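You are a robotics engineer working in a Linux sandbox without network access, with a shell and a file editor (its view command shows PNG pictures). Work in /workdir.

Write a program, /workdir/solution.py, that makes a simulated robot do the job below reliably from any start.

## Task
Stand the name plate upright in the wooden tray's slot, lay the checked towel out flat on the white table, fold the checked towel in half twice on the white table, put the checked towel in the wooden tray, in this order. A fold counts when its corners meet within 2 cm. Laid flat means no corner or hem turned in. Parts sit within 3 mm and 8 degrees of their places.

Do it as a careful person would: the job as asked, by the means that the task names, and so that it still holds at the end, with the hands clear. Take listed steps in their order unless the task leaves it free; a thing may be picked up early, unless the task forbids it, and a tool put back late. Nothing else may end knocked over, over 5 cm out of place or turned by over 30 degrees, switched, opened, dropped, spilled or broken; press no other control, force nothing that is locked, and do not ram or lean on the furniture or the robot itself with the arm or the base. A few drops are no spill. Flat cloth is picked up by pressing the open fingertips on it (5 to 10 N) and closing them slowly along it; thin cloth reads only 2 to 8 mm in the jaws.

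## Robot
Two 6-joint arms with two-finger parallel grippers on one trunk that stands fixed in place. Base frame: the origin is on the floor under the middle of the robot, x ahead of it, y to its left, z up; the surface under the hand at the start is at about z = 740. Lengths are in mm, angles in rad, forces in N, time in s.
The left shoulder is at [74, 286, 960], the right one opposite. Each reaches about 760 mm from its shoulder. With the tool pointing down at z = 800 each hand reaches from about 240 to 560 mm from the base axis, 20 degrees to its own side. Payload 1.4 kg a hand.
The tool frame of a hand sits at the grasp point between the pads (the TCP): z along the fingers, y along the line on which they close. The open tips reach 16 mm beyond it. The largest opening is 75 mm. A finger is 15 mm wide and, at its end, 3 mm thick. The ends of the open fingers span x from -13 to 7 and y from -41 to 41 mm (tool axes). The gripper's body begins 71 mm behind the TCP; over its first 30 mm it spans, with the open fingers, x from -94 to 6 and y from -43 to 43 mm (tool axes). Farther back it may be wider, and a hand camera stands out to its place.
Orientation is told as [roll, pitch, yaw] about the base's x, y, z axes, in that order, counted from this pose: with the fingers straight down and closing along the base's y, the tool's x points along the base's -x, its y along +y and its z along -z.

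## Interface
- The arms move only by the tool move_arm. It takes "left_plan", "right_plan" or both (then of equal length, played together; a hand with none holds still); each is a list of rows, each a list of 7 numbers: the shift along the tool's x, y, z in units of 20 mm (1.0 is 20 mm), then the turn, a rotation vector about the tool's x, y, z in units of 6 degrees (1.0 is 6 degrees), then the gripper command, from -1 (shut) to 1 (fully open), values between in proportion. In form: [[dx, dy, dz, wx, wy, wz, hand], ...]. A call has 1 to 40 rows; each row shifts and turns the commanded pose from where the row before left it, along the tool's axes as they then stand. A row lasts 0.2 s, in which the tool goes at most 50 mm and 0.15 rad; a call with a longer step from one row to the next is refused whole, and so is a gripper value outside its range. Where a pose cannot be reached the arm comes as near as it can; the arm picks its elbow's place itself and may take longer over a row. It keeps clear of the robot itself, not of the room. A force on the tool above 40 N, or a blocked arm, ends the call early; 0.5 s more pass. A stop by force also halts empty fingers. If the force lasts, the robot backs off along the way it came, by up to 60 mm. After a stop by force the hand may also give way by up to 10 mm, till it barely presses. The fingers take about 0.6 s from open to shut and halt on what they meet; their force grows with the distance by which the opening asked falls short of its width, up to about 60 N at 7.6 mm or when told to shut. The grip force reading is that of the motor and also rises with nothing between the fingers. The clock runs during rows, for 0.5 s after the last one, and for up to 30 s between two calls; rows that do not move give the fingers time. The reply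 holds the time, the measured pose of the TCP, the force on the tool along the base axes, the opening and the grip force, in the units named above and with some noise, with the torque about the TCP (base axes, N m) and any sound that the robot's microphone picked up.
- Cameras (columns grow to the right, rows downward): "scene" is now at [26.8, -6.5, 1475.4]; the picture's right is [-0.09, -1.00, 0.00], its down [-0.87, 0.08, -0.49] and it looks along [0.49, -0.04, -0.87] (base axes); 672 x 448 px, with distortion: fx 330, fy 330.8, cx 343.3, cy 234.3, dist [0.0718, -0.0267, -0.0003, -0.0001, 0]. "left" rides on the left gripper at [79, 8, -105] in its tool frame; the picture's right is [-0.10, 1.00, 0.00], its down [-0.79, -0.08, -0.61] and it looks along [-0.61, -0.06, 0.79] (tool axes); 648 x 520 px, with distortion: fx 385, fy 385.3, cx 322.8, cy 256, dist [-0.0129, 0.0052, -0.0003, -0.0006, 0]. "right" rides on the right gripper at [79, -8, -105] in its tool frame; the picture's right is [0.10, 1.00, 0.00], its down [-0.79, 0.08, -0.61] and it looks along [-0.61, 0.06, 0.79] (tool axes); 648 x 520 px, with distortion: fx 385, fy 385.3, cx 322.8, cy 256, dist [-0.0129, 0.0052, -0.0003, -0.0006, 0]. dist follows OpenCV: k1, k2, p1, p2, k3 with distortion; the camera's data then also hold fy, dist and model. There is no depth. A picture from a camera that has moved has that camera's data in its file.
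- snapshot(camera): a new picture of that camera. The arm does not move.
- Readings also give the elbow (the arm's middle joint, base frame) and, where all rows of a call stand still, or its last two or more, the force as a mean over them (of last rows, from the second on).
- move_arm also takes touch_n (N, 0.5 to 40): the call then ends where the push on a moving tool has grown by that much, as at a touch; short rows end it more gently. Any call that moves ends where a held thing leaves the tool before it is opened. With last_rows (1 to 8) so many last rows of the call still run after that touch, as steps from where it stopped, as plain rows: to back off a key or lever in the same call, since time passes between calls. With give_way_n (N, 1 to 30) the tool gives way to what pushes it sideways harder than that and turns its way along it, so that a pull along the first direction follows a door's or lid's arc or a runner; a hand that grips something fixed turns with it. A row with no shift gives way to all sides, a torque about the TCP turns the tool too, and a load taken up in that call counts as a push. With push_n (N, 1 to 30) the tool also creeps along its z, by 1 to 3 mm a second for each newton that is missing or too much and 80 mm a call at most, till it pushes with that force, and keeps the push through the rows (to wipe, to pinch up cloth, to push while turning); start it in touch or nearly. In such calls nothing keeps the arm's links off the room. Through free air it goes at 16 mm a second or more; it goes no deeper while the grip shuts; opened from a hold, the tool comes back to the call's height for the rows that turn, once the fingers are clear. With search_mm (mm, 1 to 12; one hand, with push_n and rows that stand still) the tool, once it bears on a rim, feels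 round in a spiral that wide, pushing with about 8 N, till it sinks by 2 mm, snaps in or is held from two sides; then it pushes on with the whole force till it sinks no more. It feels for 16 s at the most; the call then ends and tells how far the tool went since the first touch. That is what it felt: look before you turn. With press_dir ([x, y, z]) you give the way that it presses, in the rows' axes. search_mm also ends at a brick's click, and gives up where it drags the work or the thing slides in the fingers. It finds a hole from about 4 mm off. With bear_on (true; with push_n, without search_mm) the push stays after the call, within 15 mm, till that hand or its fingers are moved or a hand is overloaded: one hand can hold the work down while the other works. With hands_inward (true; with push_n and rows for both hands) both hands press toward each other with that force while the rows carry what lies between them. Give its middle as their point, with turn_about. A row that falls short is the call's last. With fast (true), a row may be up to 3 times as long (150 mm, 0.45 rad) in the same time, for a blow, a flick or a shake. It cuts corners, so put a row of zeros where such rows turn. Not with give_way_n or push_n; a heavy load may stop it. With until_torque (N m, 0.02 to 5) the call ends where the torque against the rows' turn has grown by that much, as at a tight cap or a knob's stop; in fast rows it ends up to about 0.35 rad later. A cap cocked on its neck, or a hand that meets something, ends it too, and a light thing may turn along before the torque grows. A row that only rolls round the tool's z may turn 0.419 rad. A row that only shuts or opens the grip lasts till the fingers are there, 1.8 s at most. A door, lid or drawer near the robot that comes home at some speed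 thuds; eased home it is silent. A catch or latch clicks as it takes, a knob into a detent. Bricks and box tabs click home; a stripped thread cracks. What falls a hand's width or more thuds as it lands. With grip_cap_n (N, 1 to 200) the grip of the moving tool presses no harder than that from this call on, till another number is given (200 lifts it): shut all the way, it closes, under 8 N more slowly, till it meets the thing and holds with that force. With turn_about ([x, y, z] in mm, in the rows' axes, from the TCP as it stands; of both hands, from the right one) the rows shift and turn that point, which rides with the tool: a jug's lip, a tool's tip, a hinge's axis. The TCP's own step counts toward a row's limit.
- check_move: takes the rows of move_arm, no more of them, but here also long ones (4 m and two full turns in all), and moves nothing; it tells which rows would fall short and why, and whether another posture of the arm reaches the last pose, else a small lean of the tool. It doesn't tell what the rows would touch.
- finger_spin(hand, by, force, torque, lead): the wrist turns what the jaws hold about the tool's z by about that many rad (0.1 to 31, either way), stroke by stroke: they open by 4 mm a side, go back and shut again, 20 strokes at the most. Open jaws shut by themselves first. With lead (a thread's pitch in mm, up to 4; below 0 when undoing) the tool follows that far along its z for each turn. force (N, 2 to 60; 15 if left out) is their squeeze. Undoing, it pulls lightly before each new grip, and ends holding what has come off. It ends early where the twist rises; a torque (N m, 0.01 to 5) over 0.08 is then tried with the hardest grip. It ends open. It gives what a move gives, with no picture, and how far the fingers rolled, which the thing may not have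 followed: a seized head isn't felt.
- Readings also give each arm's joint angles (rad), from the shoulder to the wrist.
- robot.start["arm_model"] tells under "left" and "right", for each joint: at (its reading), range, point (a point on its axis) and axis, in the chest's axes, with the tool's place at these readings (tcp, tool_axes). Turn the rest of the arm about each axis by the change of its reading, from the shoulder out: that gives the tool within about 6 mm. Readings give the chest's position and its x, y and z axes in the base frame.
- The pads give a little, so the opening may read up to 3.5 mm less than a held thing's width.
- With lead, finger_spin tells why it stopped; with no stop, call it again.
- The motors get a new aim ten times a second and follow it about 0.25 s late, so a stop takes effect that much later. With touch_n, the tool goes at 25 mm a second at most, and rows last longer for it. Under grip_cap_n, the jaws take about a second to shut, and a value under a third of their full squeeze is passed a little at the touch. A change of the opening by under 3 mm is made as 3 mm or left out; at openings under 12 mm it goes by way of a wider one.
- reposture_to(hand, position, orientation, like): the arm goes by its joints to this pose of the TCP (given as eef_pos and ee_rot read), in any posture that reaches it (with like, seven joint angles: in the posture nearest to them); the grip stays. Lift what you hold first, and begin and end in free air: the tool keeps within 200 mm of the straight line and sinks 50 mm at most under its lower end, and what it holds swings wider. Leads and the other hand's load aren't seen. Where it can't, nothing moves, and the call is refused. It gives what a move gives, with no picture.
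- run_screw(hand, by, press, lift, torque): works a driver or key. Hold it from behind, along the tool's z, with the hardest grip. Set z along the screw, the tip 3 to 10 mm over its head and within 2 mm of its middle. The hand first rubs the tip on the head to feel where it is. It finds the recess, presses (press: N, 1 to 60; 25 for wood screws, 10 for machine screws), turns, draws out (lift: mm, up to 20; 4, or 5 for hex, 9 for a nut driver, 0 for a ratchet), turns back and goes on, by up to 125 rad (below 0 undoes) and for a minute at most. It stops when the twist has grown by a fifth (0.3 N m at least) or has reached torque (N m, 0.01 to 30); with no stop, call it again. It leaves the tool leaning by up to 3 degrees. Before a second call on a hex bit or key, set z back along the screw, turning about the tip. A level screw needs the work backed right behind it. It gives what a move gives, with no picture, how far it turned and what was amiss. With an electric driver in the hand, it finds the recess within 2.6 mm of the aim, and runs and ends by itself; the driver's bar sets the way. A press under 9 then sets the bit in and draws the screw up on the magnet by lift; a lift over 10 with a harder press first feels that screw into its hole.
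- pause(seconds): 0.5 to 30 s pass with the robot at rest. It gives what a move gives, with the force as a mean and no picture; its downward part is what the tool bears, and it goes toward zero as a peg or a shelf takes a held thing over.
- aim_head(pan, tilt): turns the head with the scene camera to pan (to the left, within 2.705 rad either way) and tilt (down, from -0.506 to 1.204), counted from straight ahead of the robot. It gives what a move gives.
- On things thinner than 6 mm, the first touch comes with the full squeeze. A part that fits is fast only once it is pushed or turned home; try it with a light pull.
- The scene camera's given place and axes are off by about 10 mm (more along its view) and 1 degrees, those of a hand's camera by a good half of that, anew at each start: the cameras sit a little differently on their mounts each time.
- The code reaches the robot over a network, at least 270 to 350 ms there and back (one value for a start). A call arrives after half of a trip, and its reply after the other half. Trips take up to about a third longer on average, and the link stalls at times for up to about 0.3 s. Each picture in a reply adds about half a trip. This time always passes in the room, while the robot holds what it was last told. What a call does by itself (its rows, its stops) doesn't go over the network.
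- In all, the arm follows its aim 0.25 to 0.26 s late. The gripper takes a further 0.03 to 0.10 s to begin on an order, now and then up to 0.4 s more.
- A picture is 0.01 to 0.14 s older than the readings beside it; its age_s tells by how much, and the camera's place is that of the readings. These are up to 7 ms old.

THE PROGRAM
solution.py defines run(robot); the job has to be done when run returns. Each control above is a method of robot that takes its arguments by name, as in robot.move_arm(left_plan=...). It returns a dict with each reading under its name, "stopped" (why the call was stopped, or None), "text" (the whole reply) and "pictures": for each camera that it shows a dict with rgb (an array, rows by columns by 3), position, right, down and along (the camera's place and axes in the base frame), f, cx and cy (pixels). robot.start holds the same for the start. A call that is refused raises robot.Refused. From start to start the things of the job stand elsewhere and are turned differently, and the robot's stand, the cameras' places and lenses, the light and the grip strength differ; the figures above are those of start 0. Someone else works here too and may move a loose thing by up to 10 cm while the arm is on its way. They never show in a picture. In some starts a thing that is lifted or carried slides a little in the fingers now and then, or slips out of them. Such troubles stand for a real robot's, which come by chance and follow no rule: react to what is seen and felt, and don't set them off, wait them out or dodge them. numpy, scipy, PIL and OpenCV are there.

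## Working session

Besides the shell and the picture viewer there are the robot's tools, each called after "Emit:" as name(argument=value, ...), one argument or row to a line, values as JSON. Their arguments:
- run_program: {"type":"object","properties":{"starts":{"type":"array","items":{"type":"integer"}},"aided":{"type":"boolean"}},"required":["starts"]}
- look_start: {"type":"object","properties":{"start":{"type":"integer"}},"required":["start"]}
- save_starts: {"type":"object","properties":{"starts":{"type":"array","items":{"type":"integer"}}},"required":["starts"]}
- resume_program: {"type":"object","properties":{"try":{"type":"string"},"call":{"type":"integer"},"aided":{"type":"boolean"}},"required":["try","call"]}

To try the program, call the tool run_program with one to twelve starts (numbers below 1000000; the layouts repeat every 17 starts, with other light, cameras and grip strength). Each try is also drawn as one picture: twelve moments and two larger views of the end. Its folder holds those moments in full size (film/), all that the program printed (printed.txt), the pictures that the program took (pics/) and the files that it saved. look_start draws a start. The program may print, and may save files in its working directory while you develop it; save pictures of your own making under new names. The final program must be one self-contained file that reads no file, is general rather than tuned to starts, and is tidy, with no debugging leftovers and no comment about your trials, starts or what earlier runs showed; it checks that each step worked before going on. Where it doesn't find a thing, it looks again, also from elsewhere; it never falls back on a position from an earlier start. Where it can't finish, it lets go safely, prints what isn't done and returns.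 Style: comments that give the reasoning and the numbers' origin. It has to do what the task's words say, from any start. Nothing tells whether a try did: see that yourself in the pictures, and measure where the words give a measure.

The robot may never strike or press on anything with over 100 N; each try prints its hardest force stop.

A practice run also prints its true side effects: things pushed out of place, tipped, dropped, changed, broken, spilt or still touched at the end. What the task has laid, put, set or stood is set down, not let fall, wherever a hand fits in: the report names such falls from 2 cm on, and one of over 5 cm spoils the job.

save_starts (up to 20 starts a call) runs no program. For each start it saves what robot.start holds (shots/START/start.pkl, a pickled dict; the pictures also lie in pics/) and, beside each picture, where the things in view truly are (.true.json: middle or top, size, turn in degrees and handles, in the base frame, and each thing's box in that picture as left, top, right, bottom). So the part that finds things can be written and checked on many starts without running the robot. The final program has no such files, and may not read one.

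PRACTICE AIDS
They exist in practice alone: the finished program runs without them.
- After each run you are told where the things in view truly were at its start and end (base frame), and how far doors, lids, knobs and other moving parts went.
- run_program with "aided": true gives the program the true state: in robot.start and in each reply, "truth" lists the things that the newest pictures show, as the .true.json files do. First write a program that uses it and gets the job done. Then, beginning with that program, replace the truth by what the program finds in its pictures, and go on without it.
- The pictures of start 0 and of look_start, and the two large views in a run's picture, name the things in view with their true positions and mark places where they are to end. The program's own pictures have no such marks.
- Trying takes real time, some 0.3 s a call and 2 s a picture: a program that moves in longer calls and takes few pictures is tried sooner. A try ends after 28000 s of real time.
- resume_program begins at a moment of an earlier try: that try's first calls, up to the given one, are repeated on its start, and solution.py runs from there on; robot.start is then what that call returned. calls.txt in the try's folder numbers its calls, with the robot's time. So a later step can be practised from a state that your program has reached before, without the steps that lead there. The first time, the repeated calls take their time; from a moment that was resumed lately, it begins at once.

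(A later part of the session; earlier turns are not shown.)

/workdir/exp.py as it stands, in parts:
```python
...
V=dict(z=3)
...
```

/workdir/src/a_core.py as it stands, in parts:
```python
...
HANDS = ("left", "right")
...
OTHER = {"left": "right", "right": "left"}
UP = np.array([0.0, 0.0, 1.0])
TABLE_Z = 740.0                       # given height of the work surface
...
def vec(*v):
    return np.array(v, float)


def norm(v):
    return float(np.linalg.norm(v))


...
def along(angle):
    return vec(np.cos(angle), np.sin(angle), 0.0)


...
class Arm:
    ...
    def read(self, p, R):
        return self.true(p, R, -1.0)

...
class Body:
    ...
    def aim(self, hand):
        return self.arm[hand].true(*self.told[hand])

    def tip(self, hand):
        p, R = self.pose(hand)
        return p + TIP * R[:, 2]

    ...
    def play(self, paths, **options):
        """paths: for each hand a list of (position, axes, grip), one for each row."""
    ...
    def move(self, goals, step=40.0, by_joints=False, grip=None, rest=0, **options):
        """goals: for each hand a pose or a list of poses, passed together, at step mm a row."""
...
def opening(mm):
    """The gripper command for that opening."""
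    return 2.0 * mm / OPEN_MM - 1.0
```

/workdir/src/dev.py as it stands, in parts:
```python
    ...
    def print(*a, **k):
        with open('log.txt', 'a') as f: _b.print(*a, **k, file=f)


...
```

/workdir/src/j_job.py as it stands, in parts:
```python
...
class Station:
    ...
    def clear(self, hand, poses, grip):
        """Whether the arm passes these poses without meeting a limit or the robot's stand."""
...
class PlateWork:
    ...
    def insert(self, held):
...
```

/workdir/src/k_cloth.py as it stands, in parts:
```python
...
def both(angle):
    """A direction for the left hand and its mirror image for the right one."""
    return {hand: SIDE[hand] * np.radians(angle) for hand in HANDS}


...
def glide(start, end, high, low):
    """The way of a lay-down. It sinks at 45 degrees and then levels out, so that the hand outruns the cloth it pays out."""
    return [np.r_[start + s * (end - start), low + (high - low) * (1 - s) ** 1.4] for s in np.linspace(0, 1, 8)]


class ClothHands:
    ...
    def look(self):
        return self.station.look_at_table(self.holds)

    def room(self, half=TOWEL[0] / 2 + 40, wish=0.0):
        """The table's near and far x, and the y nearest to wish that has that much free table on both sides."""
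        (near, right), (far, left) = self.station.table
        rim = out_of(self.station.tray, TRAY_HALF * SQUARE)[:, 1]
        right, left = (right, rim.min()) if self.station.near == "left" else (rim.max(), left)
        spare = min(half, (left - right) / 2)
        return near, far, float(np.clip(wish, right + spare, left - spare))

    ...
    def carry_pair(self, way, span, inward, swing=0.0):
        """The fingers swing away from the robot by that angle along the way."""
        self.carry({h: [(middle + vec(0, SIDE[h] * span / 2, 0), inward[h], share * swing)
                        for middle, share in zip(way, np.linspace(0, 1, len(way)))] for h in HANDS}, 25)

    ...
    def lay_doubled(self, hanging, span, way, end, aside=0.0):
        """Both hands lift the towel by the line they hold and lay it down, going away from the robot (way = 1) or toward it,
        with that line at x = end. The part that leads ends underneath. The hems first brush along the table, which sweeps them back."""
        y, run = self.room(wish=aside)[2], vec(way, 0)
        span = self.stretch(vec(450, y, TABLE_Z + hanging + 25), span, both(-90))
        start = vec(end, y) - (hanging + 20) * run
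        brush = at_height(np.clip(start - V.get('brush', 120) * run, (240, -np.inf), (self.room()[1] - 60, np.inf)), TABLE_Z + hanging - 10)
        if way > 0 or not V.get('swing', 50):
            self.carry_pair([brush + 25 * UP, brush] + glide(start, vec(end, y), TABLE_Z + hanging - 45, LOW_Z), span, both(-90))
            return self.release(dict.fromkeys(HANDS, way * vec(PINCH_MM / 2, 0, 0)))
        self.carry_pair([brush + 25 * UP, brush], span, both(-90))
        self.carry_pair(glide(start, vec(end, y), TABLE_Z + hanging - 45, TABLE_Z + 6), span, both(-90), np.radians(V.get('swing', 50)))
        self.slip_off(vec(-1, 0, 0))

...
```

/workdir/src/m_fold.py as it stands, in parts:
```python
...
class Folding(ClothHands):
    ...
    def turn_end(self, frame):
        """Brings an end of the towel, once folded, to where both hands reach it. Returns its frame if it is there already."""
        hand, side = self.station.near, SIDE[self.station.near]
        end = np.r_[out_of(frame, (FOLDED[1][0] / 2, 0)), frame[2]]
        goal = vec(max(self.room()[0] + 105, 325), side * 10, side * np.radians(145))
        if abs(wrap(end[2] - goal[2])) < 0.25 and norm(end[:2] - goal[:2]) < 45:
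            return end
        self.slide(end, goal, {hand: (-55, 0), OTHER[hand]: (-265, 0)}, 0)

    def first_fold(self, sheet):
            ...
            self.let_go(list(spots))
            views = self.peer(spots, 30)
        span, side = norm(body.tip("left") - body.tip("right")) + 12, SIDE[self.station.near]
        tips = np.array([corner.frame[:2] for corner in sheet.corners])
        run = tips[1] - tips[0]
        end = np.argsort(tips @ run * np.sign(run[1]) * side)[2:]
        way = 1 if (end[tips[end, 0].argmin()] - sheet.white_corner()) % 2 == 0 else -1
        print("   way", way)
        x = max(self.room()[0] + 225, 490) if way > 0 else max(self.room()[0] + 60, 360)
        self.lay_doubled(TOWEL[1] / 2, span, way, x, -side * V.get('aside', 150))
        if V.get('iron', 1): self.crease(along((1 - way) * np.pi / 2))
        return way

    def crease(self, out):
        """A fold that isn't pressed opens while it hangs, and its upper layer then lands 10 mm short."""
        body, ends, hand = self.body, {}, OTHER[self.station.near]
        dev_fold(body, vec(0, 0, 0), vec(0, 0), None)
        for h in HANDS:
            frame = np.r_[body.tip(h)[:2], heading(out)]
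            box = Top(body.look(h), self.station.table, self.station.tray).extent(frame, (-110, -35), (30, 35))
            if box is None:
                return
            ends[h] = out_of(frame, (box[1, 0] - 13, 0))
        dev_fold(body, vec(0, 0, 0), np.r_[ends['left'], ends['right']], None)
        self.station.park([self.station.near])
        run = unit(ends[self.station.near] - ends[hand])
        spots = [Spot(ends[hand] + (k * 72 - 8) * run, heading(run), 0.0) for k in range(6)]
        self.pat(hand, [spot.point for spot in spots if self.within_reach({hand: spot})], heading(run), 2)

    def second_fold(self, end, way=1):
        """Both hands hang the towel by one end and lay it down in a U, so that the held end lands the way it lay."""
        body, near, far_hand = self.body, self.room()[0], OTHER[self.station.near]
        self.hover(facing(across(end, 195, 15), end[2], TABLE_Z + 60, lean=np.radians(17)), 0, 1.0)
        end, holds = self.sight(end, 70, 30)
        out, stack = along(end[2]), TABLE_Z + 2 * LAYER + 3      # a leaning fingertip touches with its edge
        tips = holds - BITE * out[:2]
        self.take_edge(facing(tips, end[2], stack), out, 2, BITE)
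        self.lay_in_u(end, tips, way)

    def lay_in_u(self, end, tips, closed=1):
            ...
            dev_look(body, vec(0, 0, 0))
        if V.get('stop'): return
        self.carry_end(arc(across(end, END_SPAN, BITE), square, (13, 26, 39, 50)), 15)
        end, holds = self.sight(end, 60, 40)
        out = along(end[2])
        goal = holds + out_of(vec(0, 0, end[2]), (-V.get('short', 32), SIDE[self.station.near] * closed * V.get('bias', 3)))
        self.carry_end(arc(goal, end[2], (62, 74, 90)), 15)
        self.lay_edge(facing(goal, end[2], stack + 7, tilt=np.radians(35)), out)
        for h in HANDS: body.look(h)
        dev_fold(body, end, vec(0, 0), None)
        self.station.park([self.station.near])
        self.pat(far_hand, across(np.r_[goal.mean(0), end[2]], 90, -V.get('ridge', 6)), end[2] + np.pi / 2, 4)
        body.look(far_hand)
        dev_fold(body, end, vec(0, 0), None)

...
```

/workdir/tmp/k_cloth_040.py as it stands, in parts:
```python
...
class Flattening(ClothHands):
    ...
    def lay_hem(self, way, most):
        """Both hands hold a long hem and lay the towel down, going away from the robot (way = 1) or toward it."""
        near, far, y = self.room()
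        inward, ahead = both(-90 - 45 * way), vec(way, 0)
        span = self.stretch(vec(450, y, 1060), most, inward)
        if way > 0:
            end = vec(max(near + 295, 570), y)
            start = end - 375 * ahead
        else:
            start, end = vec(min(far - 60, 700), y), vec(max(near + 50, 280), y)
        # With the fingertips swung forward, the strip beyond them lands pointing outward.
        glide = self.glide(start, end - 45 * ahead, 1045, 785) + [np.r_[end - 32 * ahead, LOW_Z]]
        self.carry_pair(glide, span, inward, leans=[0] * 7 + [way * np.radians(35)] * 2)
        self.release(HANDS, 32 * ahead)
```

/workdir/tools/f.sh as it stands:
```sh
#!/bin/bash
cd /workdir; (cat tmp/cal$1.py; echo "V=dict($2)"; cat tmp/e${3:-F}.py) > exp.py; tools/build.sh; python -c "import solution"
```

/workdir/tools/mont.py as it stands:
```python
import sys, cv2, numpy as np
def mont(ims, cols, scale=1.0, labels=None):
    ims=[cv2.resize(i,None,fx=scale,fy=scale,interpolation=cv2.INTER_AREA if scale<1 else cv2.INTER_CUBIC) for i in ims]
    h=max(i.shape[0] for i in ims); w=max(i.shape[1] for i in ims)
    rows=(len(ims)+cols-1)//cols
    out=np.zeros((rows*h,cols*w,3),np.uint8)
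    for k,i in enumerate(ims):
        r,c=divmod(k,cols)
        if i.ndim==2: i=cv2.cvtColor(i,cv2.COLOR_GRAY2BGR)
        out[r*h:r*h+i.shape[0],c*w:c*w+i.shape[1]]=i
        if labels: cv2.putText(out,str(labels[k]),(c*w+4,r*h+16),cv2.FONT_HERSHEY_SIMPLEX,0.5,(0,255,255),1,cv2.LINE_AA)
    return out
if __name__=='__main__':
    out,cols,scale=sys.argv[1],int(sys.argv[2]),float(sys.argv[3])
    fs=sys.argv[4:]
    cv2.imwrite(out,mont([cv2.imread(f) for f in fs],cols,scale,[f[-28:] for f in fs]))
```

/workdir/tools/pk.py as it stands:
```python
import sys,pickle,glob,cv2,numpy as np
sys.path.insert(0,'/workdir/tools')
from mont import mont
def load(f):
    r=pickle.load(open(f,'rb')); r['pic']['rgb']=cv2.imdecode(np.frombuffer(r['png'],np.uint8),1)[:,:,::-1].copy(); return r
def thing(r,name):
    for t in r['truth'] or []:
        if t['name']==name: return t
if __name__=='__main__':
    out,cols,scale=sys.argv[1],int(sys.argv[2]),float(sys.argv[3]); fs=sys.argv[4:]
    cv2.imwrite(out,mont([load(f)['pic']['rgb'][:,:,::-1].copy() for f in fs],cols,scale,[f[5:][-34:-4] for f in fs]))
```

```bash
cd /workdir && python - <<'E'
import re
p='src/k_cloth.py'; s=open(p).read()
old=s[s.index("        if way > 0 or not V.get('swing', 50):"):s.index("        self.carry_pair([brush + 25 * UP, brush], span, both(-90))")]
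new='''        if way > 0:
            self.carry_pair([brush + 25 * UP, brush] + glide(start, vec(end, y), TABLE_Z + hanging - 45, TABLE_Z + V.get('low', 24)), span, both(-90))
            return self.topple(vec(1, 0, 0))
'''
s=s.replace(old,new)
s+='''
    def topple(self, out):
        """Lets go just above the table and tips the pleat outward. Pressed down upright, its foot would take a second crease."""
        body = self.body
        poses = {hand: body.aim(hand) for hand in self.holds}
        print("   topple", [(body.tip(h), np.degrees(np.arccos(-R[2, 2])).round()) for h, (p, R) in poses.items()])
        body.play({h: [(p + (width / 2 + push) * out, R, opening(width + 3))
                       for width, push in ((8, 0), (16, 0), (24, 4), (32, 10), (32, 16), (32, 22))] for h, (p, R) in poses.items()})
        self.holds.clear()
        body.move({h: (body.aim(h)[0] + 60 * UP, R) for h, (_, R) in poses.items()}, step=20)
'''
open(p,'w').write(s)
p='src/m_fold.py'; s=open(p).read()
s=s.replace("goal = vec(max(self.room()[0] + 105, 325), side * 10, side * np.radians(145))","goal = vec(max(self.room()[0] + 75, 340), -side * 25, side * np.radians(144))")
s=s.replace("norm(end[:2] - goal[:2]) < 45:","norm(end[:2] - goal[:2]) < 35:").replace("end[2] - goal[2])) < 0.25","end[2] - goal[2])) < 0.12")
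s=s.replace("{hand: (-55, 0), OTHER[hand]: (-265, 0)}","{hand: (-80, 0), OTHER[hand]: (-335, 0)}")
s=s.replace("max(self.room()[0] + 225, 490) if way > 0","max(self.room()[0] + 195, 480) if way > 0").replace("V.get('aside', 150)","V.get('aside', 60)")
s=s.replace("        if V.get('iron', 1): self.crease(along((1 - way) * np.pi / 2))\n","        for h in HANDS: body.look(h)\n")
a=s.index("    def crease(self, out):"); b=s.index("    def second_fold(")
s=s[:a]+s[b:]
open(p,'w').write(s)
E
tools/f.sh 57_5 "z=3"
```

```text
(no output)
```

Emit:
resume_program(
  try="057_start5",
  call=123,
  aided=true,
)

```text
start 5: the program ran to its end; ended at 487 s after 100 calls; force stops 0; side effects: none; picture: runs/122_start5/film.png
truly, at the start (base frame, mm): name plate middle [238.0, -357.0, 768.0], turned -58.0 degrees; checked towel middle [447.0, 238.0, 759.0], its own corners [[408.0, 245.0, 741.0], [339.0, 164.0, 770.0], [445.0, 144.0, 741.0], [608.0, 287.0, 741.0]], 30% lying open; white table top [480.0, -55.0, 740.0], turned -90.0 degrees; linen tray top [470.0, -420.0, 746.0], turned -90.0 degrees; wooden tray middle [461.0, -420.0, 755.0], turned -90.0 degrees
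truly, at the end (base frame, mm): name plate middle [238.0, -357.0, 768.0], turned -58.0 degrees; checked towel middle [461.0, -430.0, 752.0], its own corners [[349.0, -372.0, 748.0], [351.0, -367.0, 749.0], [360.0, -344.0, 747.0], [348.0, -379.0, 747.0]], 27% lying open; white table top [480.0, -55.0, 740.0], turned -90.0 degrees; linen tray top [470.0, -420.0, 746.0], turned -90.0 degrees; wooden tray middle [461.0, -420.0, 755.0], turned -90.0 degrees
4.5  82.9] [387.5 -33.3]
   end [ 0.1 -0. ] [ -6.2 148.9] [ 3.4 -3.2] [294.3  82.9] [387.5 -33.3]
#44 t364 FOLD [341.  25.] -144.0 [ -6. 149.] None true 5,-71,0 3,-73,1 -428,-93,3 -422,-91,0 z [3, 1, 12, 0] 12 gaps [3, 6, 428, 432, 434, 426]
   miss [-1.4 -3. ]
   miss [ 0.5 -1. ]
#51 edge [('l', 5.5, array([-3.5,  1.5, -0.7])), ('r', 5.1, array([ 1.6, -1.1,  0.8]))]
   w [5.5, 2.7]
   w [5.1, 2.7]
   w [5.1, 2.7]
#55 t388 FOLD [0. 0.] 0.0 [0. 0.] None true 242,63,419 240,70,423 238,86,17 203,59,14 z [17, 14, 429, 15] 445 gaps [8, 44, 406, 406, 402, 410]
   w [5.1, 2.7]
#57 t397 FOLD [0. 0.] 0.0 [0. 0.] None true 654,63,166 652,70,169 349,80,0 341,58,5 z [156, 0, 15, 152] 188 gaps [7, 23, 352, 347, 347, 351]
   w [5.1, 2.7]
   end [11.3  0.4] [ 12.1 156.4] [5.2 4.9] [337.9  77. ] [339.7 -79.8]
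   end [0.1 0.6] [ 13.9 157.1] [0.1 1.6] [337.6  76.9] [340.  -80.8]
#60 t402 FOLD [339.  -2.] -174.0 [ 14. 157.] None true -120,-53,96 -121,-60,101 -18,-80,0 -8,-59,5 z [15, 0, 15, 4] 123 gaps [8, 23, 144, 145, 142, 148]
   w [5.1, 2.7]
   laid [array([ 2.4, -1.9,  5.5]), array([ 5.5, -0.2,  5.1])]
#66 t412 FOLD [339.  -2.] -174.0 [0. 0.] None true -11,-72,0 -14,-78,1 -15,-75,0 -4,-57,0 z [14, 1, 0, 12] 21 gaps [7, 21, 16, 3, 5, 23]
#70 t427 FOLD [339.  -2.] -174.0 [0. 0.] None true -8,-72,0 -11,-80,0 -14,-76,0 -4,-58,0 z [14, 0, 0, 13] 19 gaps [8, 20, 14, 4, 7, 22]
#72 t432 FOLD [455.  -4.] -0.0 [217. 159.] 20 true -115,73,0 -113,81,0 -110,78,0 -118,59,0 z [14, 0, 0, 13] 19 gaps [8, 20, 14, 4, 7, 22]
#78 t450 FOLD [ 481. -162.] -1.0 [211. 161.] 20 true -115,75,0 -114,83,0 -110,80,0 -118,61,0 z [14, 0, 0, 13] 20 gaps [8, 20, 14, 5, 7, 22]
#82 t456 FOLD [ 482. -237.] -91.0 [-3. 35.] None true -150,-117,0 -158,-116,0 -155,-112,0 -136,-120,0 z [14, 0, 0, 13] 20 gaps [8, 20, 14, 5, 7, 22]
   miss [-2.1]
#87 edge [('r', 7.8, array([ 5.1, -6.6, -1.4]))]
   left 0.03 w 2.7
#89 t468 FOLD [ 482. -237.] -91.0 [0. 0.] None true -162,-115,0 -169,-113,1 -168,-110,0 -150,-119,0 z [1, 34, 27, 14] 66 gaps [7, 20, 12, 3, 7, 19]
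#92 t473 FOLD [ 470. -422.] -0.0 [0. 0.] None true -108,178,0 -106,183,0 -101,196,0 -111,169,0 z [0, 21, 32, 15] 87 gaps [5, 28, 9, 13, 19, 14]
#94 t476 FOLD [ 470. -422.] -0.0 [0. 0.] None true -109,140,22 -108,143,21 -99,159,0 -110,137,22 z [0, 6, 21, 26] 75 gaps [3, 33, 3, 27, 30, 6]
   laid [array([-2.1,  3.2,  0.6])]
#100 t486 FOLD [ 470. -422.] -0.0 [0. 0.] None true -121,49,7 -119,54,8 -110,77,6 -122,42,6 z [8, 6, 6, 6] 38 gaps [5, 37, 7, 24, 30, 12]
```

```bash
cd /workdir; grep -v "offset\|level" runs/122_start5/log.txt | head -32; ls runs/122_start5/*.pkl | tr '\n' ' ' | sed 's/runs.122_start5.//g'
```

```text
#2 t282 open 1.0(0,0,2,2) [88] 0.07 0.07 0.20 0.20 faults 0 slack 3
   nick 1 0.74 0.86
   nick 3 0.71 1.03
   flanks [-1.7  3.2]
   flanks [-3.7  2.4]
   miss [ 2.  -5.9]
   miss [ 1.8 -0.5]
#23 l 418,187 y-90 w2.0 c3 d142 r-0.3 M0.00 z1 F6
#23 r 419,-186 y90 w2.0 c0 d138 r0.8 M0.04 z1 F6
   flanks [0.3 2.9]
   flanks [-1.8 -0.3]
   errors {'left': np.float64(1.6246303811251182), 'right': np.float64(-1.0512406767440075)}
   way 1
  span 389 lag 4
   topple [(array([481.4, 250.1, 766.8]), np.float64(0.0)), (array([ 483.3, -132.9,  767. ]), np.float64(0.0))]
#35 t338 FOLD [438.  67.] -91.0 [433. 164.] 44 true 223,-80,0 221,-82,1 -216,-86,2 -211,-83,0 z [4, 2, 1, 12] 12 gaps [3, 6, 435, 438, 440, 433]
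#41 t357 FOLD [520. 156.] -142.0 [435. 161.] 44 true 224,-79,0 223,-81,1 -209,-86,3 -203,-84,0 z [3, 1, 12, 0] 12 gaps [3, 6, 428, 432, 434, 426]
   end [ 3.4 -7.6] [ -6.2 148.7] [ 1.6 -5.8] [294.5  82.9] [387.5 -33.3]
   end [ 0.1 -0. ] [ -6.2 148.9] [ 3.4 -3.2] [294.3  82.9] [387.5 -33.3]
#44 t364 FOLD [341.  25.] -144.0 [ -6. 149.] None true 5,-71,0 3,-73,1 -428,-93,3 -422,-91,0 z [3, 1, 12, 0] 12 gaps [3, 6, 428, 432, 434, 426]
   miss [-1.4 -3. ]
   miss [ 0.5 -1. ]
#51 edge [('l', 5.5, array([-3.5,  1.5, -0.7])), ('r', 5.1, array([ 1.6, -1.1,  0.8]))]
   w [5.5, 2.7]
   w [5.1, 2.7]
   w [5.1, 2.7]
#55 t388 FOLD [0. 0.] 0.0 [0. 0.] None true 242,63,419 240,70,423 238,86,17 203,59,14 z [17, 14, 429, 15] 445 gaps [8, 44, 406, 406, 402, 410]
   w [5.1, 2.7]
#57 t397 FOLD [0. 0.] 0.0 [0. 0.] None true 654,63,166 652,70,169 349,80,0 341,58,5 z [156, 0, 15, 152] 188 gaps [7, 23, 352, 347, 347, 351]
   w [5.1, 2.7]
   end [11.3  0.4] [ 12.1 156.4] [5.2 4.9] [337.9  77. ] [339.7 -79.8]
   end [0.1 0.6] [ 13.9 157.1] [0.1 1.6] [337.6  76.9] [340.  -80.8]
cal.pkl s002_scene.pkl s004_right.pkl s006_right.pkl s008_left.pkl s010_left.pkl s012_left.pkl s013_right.pkl s015_left.pkl s016_right.pkl s024_left.pkl s025_right.pkl s032_left.pkl s033_right.pkl s035_scene.pkl s041_scene.pkl s043_left.pkl s044_right.pkl s055_scene.pkl s057_scene.pkl s059_left.pkl s060_right.pkl s065_left.pkl s066_right.pkl s070_left.pkl s072_scene.pkl s078_scene.pkl s080_right.pkl s082_right.pkl s089_right.pkl s091_right.pkl s092_scene.pkl s094_right.pkl s098_right.pkl s100_scene.pkl 
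```

```bash
cd /workdir && cat > tmp/z.py <<'E'
import sys; sys.path.insert(0,'/workdir/tools')
from pk import *
R='runs/122_start5/'
def c(f,x0,y0,x1,y1,R=R): return cv2.resize(load(R+f)['pic']['rgb'][y0:y1,x0:x1,::-1].copy(),(520,480),interpolation=cv2.INTER_CUBIC)
ims=[c('s032_left.pkl',100,0,530,400),c('s033_right.pkl',100,0,530,400),c('s035_scene.pkl',160,150,370,345),c('s055_scene.pkl',270,190,430,340),
c('s057_scene.pkl',280,150,420,280),c('s059_left.pkl',60,0,410,325),c('s060_right.pkl',260,0,610,325),c('s089_right.pkl',100,0,560,425),
c('s091_right.pkl',100,0,560,425),c('s094_right.pkl',100,0,560,425),c('s098_right.pkl',100,0,560,425),c('s100_scene.pkl',380,150,540,300)]
cv2.imwrite('tmp/a.png',mont(ims,4))
E
python tmp/z.py && echo ok
```

```text
ok
```

View /workdir/tmp/a.png

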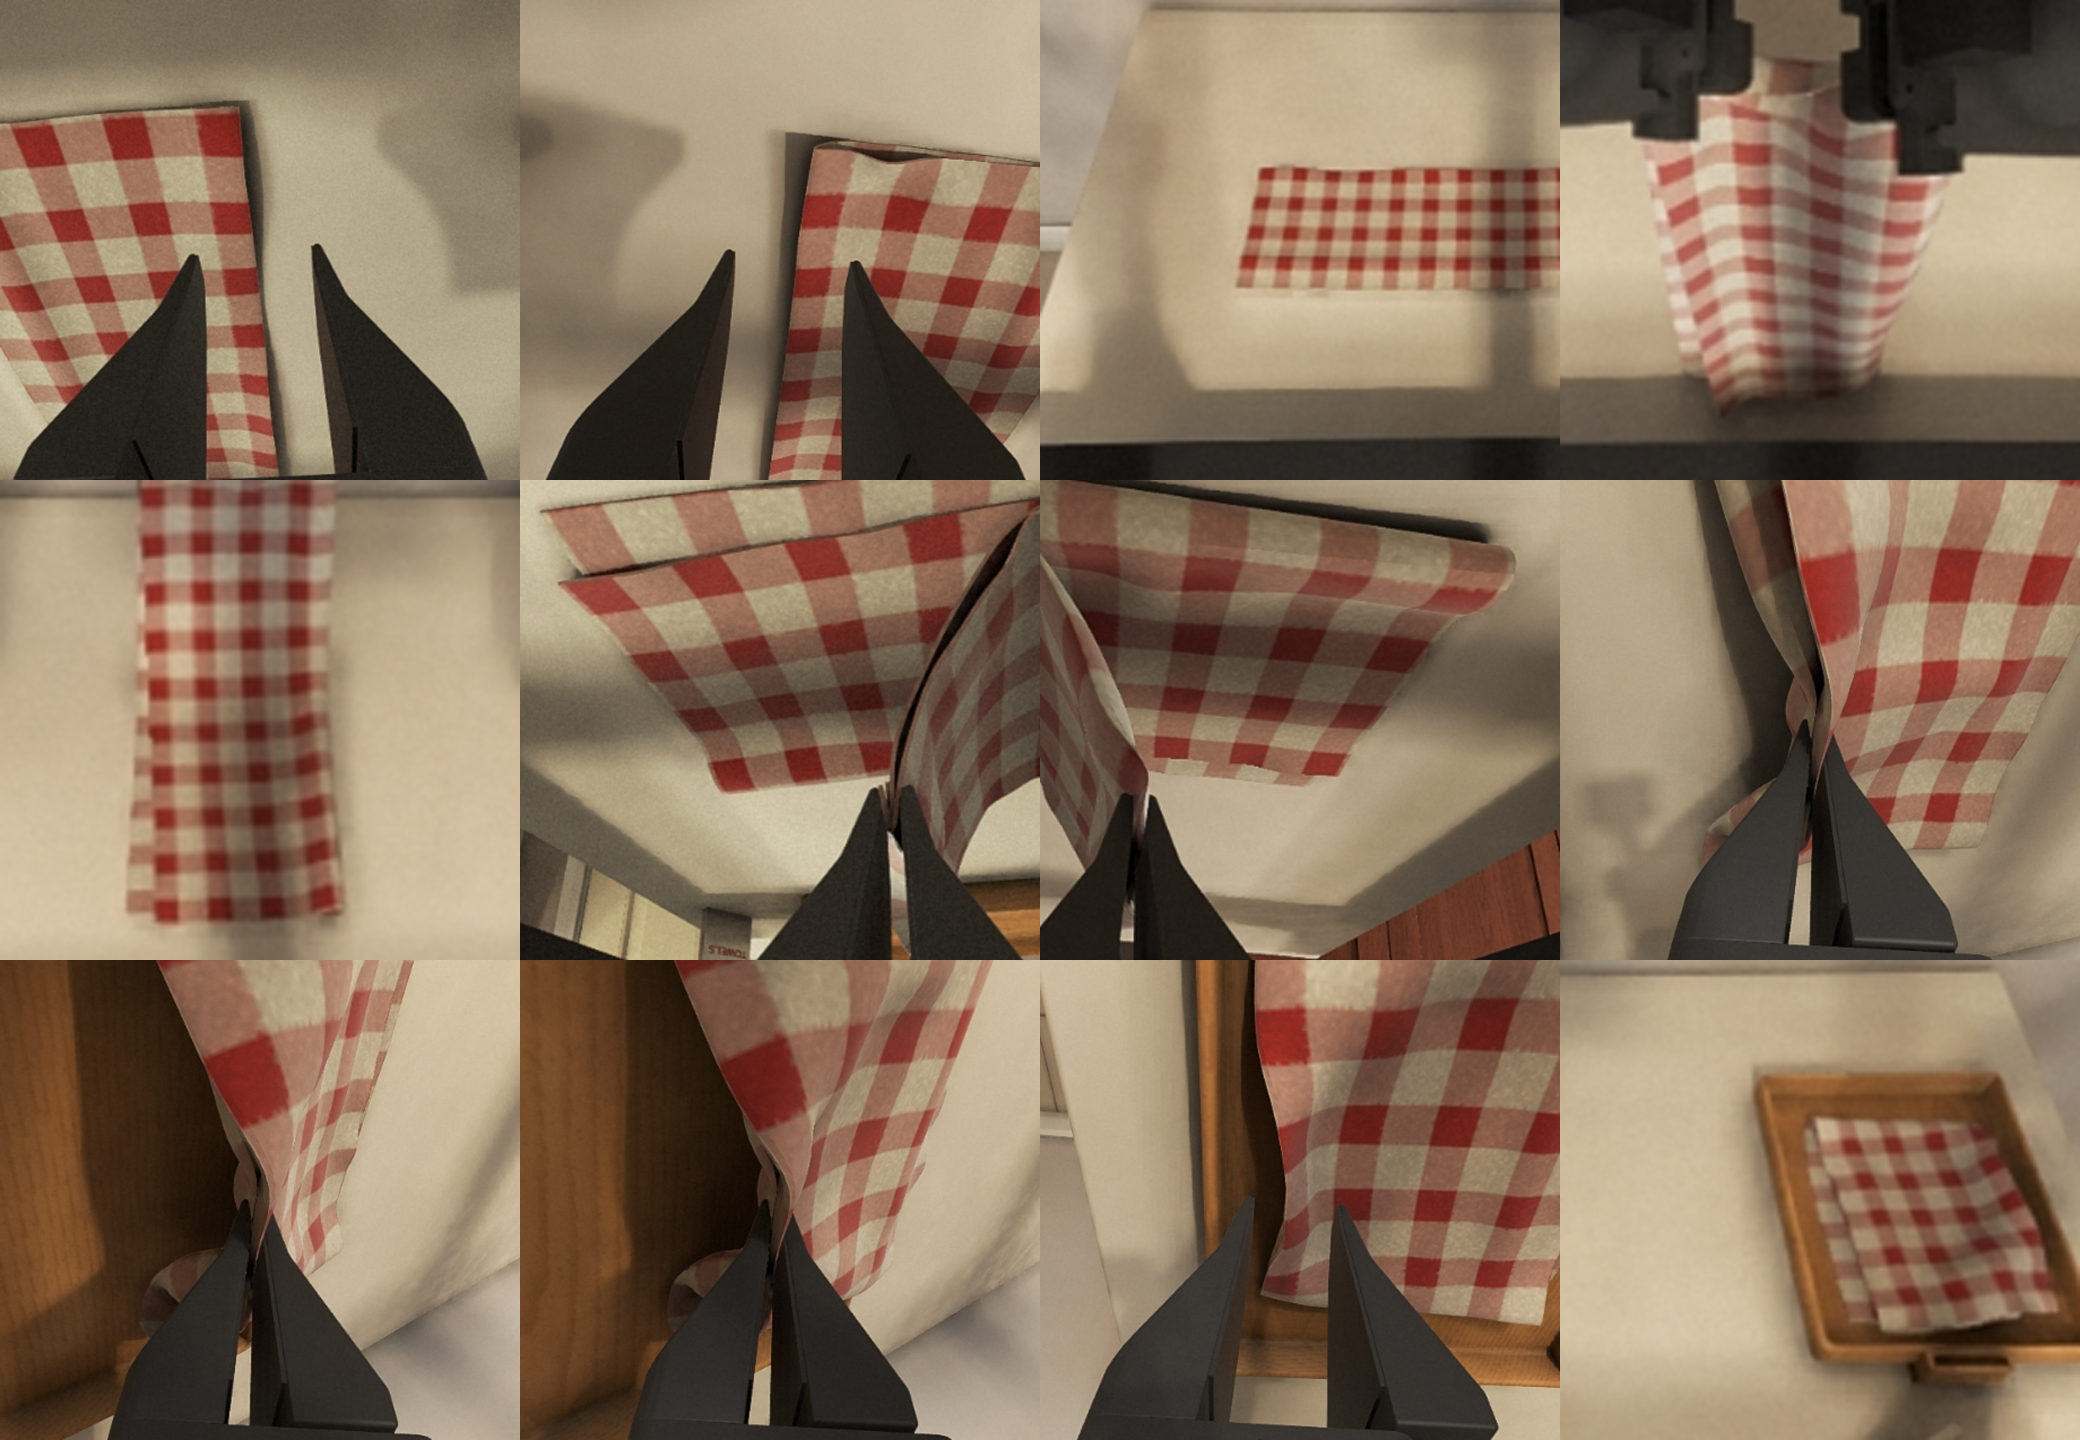

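```bash
cd /workdir && for r in 103 104 105 109 110 111 112 113; do echo "== $r"; grep -h FOLD runs/${r}_start*/log.txt 2>/dev/null | sed 's/FOLD.*true//' | head -7; done
```

```text
== 103
#2 t354  224,69,2 221,69,0 -217,60,0 -212,64,2 gaps [3, 7, 436, 438, 441, 433]
#5 t361  -1,75,2 -4,74,0 -442,46,0 -437,51,2 gaps [3, 7, 436, 438, 441, 433]
#16 t393  595,-74,175 596,-66,172 280,-48,0 302,-80,0 gaps [8, 38, 341, 360, 361, 340]
#19 t397  -117,72,103 -117,64,100 1,52,0 -23,82,0 gaps [8, 38, 140, 155, 158, 138]
#25 t407  -10,78,2 -14,69,3 5,52,0 -19,83,1 gaps [9, 39, 9, 26, 31, 14]
#31 t425  -2,76,0 -9,67,2 7,48,0 -17,80,1 gaps [12, 40, 14, 25, 30, 15]
#33 t430  -109,-78,0 -102,-69,2 -118,-49,0 -95,-82,1 gaps [12, 40, 14, 25, 30, 15]
== 104
== 105
#5 t387  252,-110,386 255,-102,386 262,26,0 250,-8,4 gaps [8, 36, 395, 406, 409, 393]
#7 t391  369,-108,321 371,-100,321 266,27,0 277,-8,0 gaps [8, 36, 348, 360, 363, 346]
#9 t394  480,-93,248 481,-84,246 276,13,0 293,-20,0 gaps [9, 37, 319, 334, 338, 316]
#11 t398  595,-78,159 596,-71,155 277,6,0 293,-22,0 gaps [8, 32, 345, 362, 365, 343]
== 109
#26 t328  220,70,2 219,69,0 -217,67,0 -212,68,3 z [0, 10, 4, 2] 10 gaps [2, 5, 433, 437, 438, 432]
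#32 t346  222,69,2 221,69,0 -217,60,0 -212,61,4 z [8, 0, 2, 0] 19 gaps [2, 6, 435, 439, 440, 434]
#35 t352  0,75,2 -1,75,0 -439,46,0 -435,47,4 z [8, 0, 2, 0] 19 gaps [2, 6, 435, 439, 440, 434]
#45 t376  242,-72,423 243,-70,423 237,-35,0 289,-70,22 z [435, 435, 22, 20] 437 gaps [2, 66, 403, 424, 424, 403]
#47 t384  598,-74,171 599,-71,171 285,-39,0 308,-82,0 z [156, 3, 0, 156] 185 gaps [3, 48, 336, 358, 358, 337]
#50 t389  -113,75,101 -113,73,101 5,40,0 -20,85,0 z [13, 0, 0, 1] 117 gaps [2, 51, 137, 158, 159, 137]
#56 t399  -21,81,11 -17,74,7 8,44,3 -18,86,0 z [15, 0, 0, 2] 24 gaps [9, 49, 12, 39, 47, 13]
== 110
#9 t364  36,5,1 37,4,0 -395,-20,0 -391,-18,4 z [9, 0, 1, 0] 14 gaps [1, 6, 428, 433, 433, 428]
#11 t366  26,6,3 27,3,0 -395,-20,0 -391,-18,4 z [9, 0, 3, 0] 14 gaps [4, 6, 418, 423, 423, 418]
#13 t368  13,3,3 13,-3,0 -395,-20,0 -391,-18,4 z [9, 0, 0, 0] 17 gaps [7, 6, 405, 409, 410, 404]
#16 t370  -35,74,4 -36,67,1 -435,51,0 -431,52,4 z [9, -1, 0, 0] 20 gaps [7, 6, 396, 400, 401, 395]
#18 t373  -37,75,25 -37,68,22 -435,51,0 -431,52,4 z [9, 18, 21, 0] 40 gaps [7, 6, 394, 399, 399, 394]
#20 t375  -57,76,72 -57,69,69 -435,51,0 -431,52,4 z [8, 67, 68, 0] 87 gaps [7, 6, 380, 385, 385, 380]
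#23 t380  393,-73,448 395,-66,445 394,-50,26 435,-73,46 z [454, 458, 46, 40] 460 gaps [7, 51, 404, 419, 422, 401]
== 111
#10 t366  -36,75,4 -36,68,0 -436,50,0 -431,51,4 z [9, -1, 0, 0] 20 gaps [7, 6, 396, 400, 400, 395]
#12 t368  -36,76,22 -36,70,18 -436,50,0 -431,51,4 z [9, 17, 18, 0] 37 gaps [7, 6, 396, 400, 401, 395]
#14 t370  -56,77,71 -56,70,66 -436,50,0 -431,51,4 z [9, 66, 67, 0] 85 gaps [8, 6, 381, 386, 387, 380]
#17 t375  392,-75,448 395,-68,444 391,-50,26 433,-77,45 z [454, 459, 45, 39] 462 gaps [8, 53, 405, 418, 422, 400]
== 112
#10 t366  -66,72,8 -66,68,0 -434,52,0 -430,53,4 z [8, -1, 19, 0] 32 gaps [8, 5, 364, 368, 368, 363]
#14 t372  -88,73,80 -88,68,72 -434,52,0 -429,54,4 z [8, 68, 91, 0] 103 gaps [9, 6, 349, 354, 355, 348]
#17 t376  387,-73,452 391,-69,445 385,-62,57 420,-82,76 z [464, 472, 76, 68] 472 gaps [9, 44, 377, 388, 395, 370]
== 113
#9 t363  -37,73,5 -38,66,4 -434,52,0 -430,53,3 z [8, 0, 0, 0] 20 gaps [7, 5, 393, 396, 397, 392]
#13 t368  -56,72,74 -57,64,75 -435,51,0 -430,53,3 z [8, 67, 83, 0] 96 gaps [7, 5, 380, 385, 386, 380]
#16 t373  391,-71,444 391,-63,446 376,-42,22 414,-75,49 z [442, 453, 80, 70] 462 gaps [8, 57, 395, 424, 423, 397]
```

```bash
cd /workdir && cat > tmp/z.py <<'E'
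import sys; sys.path.insert(0,'/workdir/tools')
from pk import *
R='runs/122_start5/'
def c(f,R=R): return cv2.resize(load(R+f)['pic']['rgb'][:430,60:600,::-1].copy(),(690,550),interpolation=cv2.INTER_CUBIC)
ims=[c('s012_left.pkl'),c('s015_left.pkl'),c('s024_left.pkl'),c('s013_right.pkl'),c('s016_right.pkl'),c('s025_right.pkl')]
cv2.imwrite('tmp/a.png',mont(ims,3))
E
python tmp/z.py && echo ok
```

```text
ok
```

```bash
cd /workdir && for r in 087 089 118 119 120 109; do echo "== $r"; grep -h "edge\| w \[" runs/${r}_start*/log.txt 2>/dev/null | head -5; done; ls runs/118_start5/*.pkl | tr '\n' ' ' | sed 's/runs.118_start5.//g'; echo;  ls runs/109_start5/*.pkl | tr '\n' ' ' | sed 's/runs.109_start5.//g'; echo; ls runs/120_start5/*.pkl | tr '\n' ' ' | sed 's/runs.120_start5.//g'
```

```text
== 087
== 089
== 118
#17 edge [('l', 6.6, array([ 1.6, -2.3,  0.8])), ('r', 3.1, array([ 1.4, -1.6, -1.9]))]
   w [3.1, 3.1]
   w [3.1, 3.1]
   w [3.1, 3.1]
   w [3.1, 3.1]
== 119
   w [3.1, 3.1]
   w [3.1, 3.1]
   w [3.1, 3.1]
   w [3.1, 3.1]
   w [3.1, 3.1]
== 120
   w [3.1, 3.1]
   w [3.1, 3.1]
   w [3.1, 3.1]
   w [3.1, 3.1]
   w [3.1, 3.1]
== 109
#41 edge [('l', 4.3, array([-4.7,  3.1, -1.3])), ('r', 4.7, array([2.1, 0.9, 0.1]))]
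   w [4.3, 2.3]
   w [4.3, 2.3]
   w [4.3, 2.3]
   w [4.3, 2.3]
cal.pkl s002_scene.pkl s008_scene.pkl s010_left.pkl s011_right.pkl s021_scene.pkl s023_scene.pkl s025_left.pkl s026_right.pkl s031_left.pkl s032_right.pkl s038_left.pkl 
cal.pkl s002_scene.pkl s004_left.pkl s005_right.pkl s007_left.pkl s008_right.pkl s016_left.pkl s017_right.pkl s026_scene.pkl s032_scene.pkl s034_left.pkl s035_right.pkl s045_scene.pkl s047_scene.pkl s049_left.pkl s050_right.pkl s055_left.pkl s056_right.pkl s062_left.pkl s064_scene.pkl 
cal.pkl s005_scene.pkl s007_scene.pkl s009_scene.pkl s011_scene.pkl s013_scene.pkl s015_scene.pkl s017_scene.pkl 
```

View /workdir/tmp/a.png

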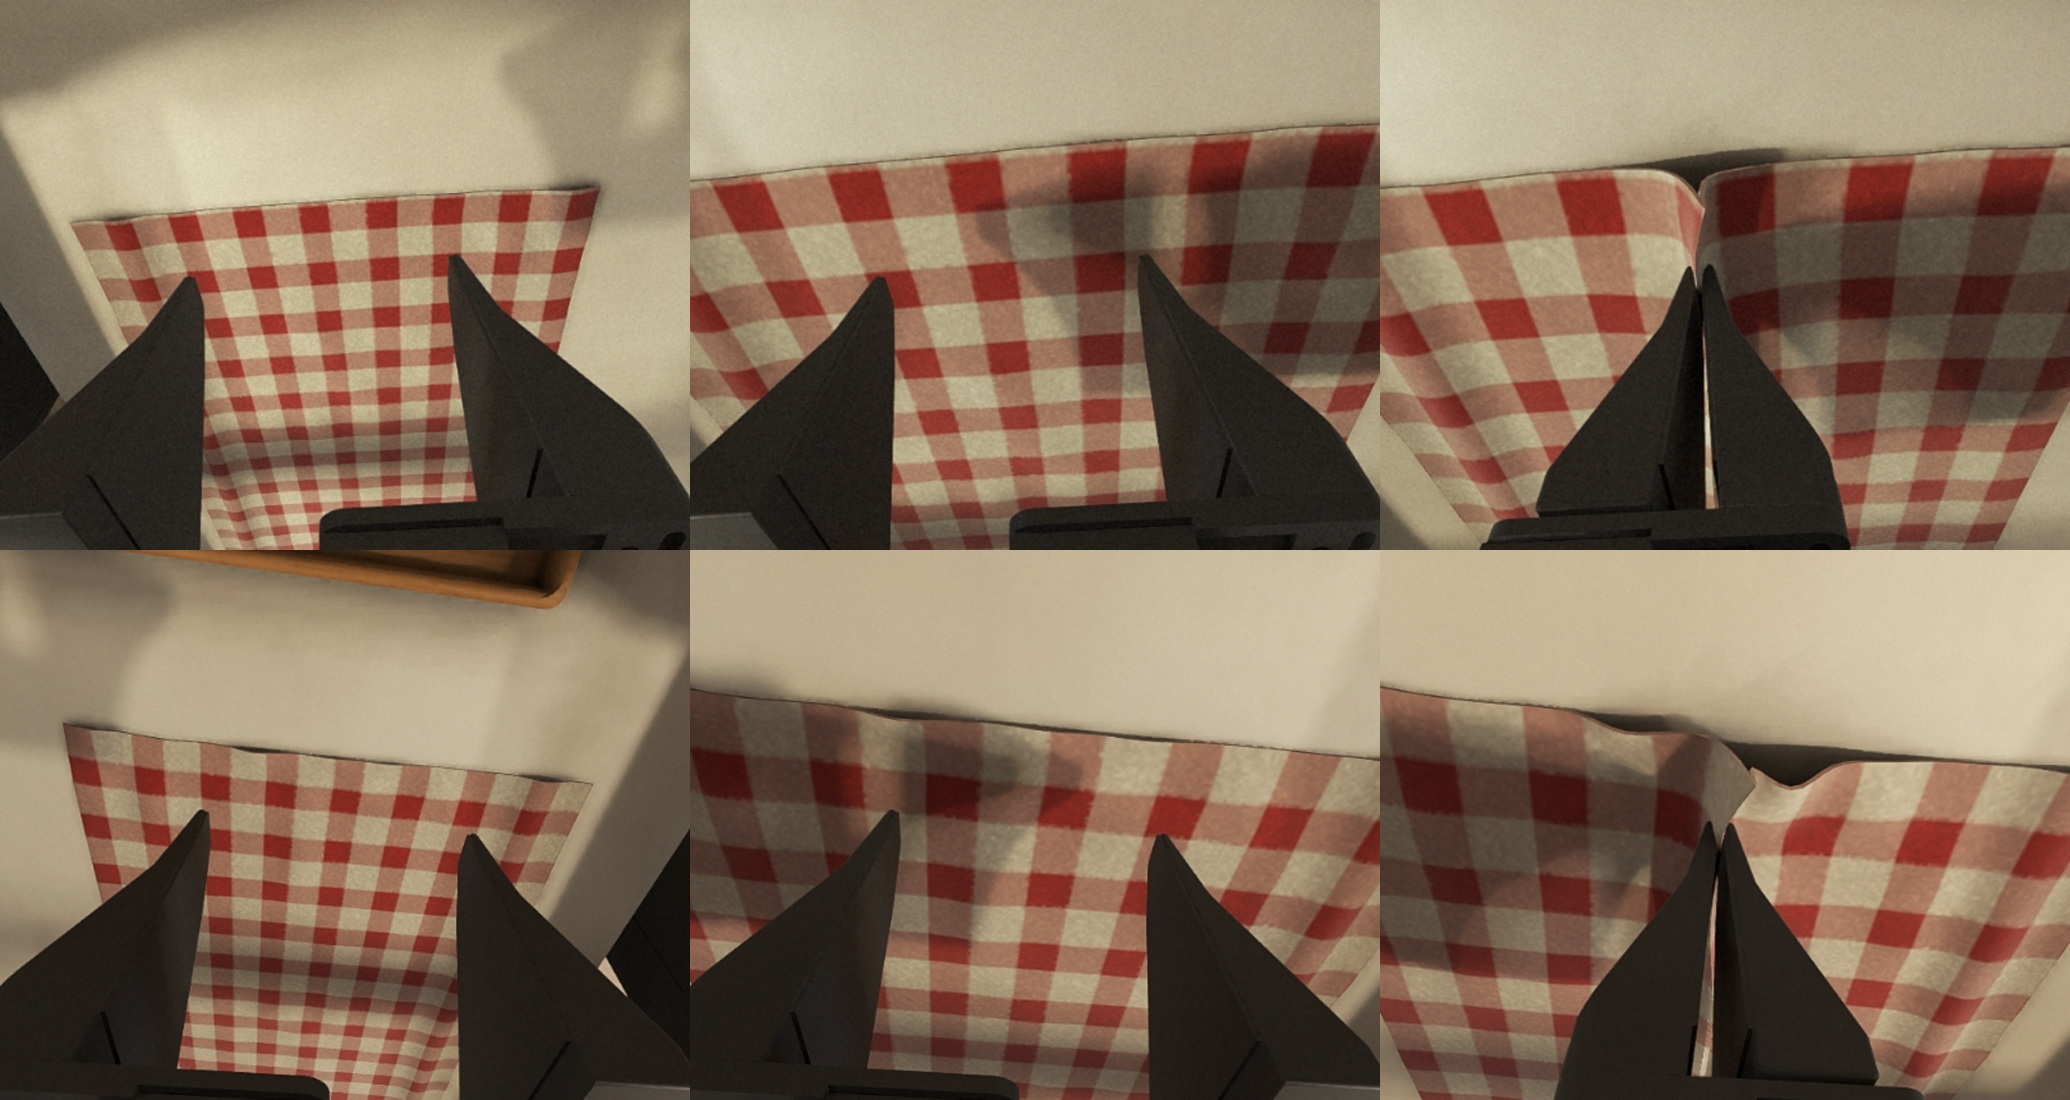

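```bash
cd /workdir && cat > tmp/z.py <<'E'
import sys; sys.path.insert(0,'/workdir/tools')
from pk import *
def c(R,f,x0,y0,x1,y1): return cv2.resize(load('runs/%s_start5/%s.pkl'%(R,f))['pic']['rgb'][y0:y1,x0:x1,::-1].copy(),(420,400),interpolation=cv2.INTER_CUBIC)
ims=[c(118,'s010_left',60,0,560,470),c(118,'s011_right',60,0,560,470),c(118,'s021_scene',270,190,430,340),c(118,'s025_left',60,0,410,325),c(118,'s026_right',260,0,610,325),
c(122,'s043_left',60,0,560,470),c(122,'s044_right',60,0,560,470),c(122,'s055_scene',270,190,430,340),c(122,'s059_left',60,0,410,325),c(122,'s060_right',260,0,610,325),
c(118,'s025_left',250,130,400,280),c(118,'s026_right',250,130,400,280),c(122,'s059_left',250,130,400,280),c(122,'s060_right',250,130,400,280),c(118,'s023_scene',280,150,420,280)]
cv2.imwrite('tmp/a.png',mont(ims,5))
E
python tmp/z.py && echo ok
```

```text
ok
```

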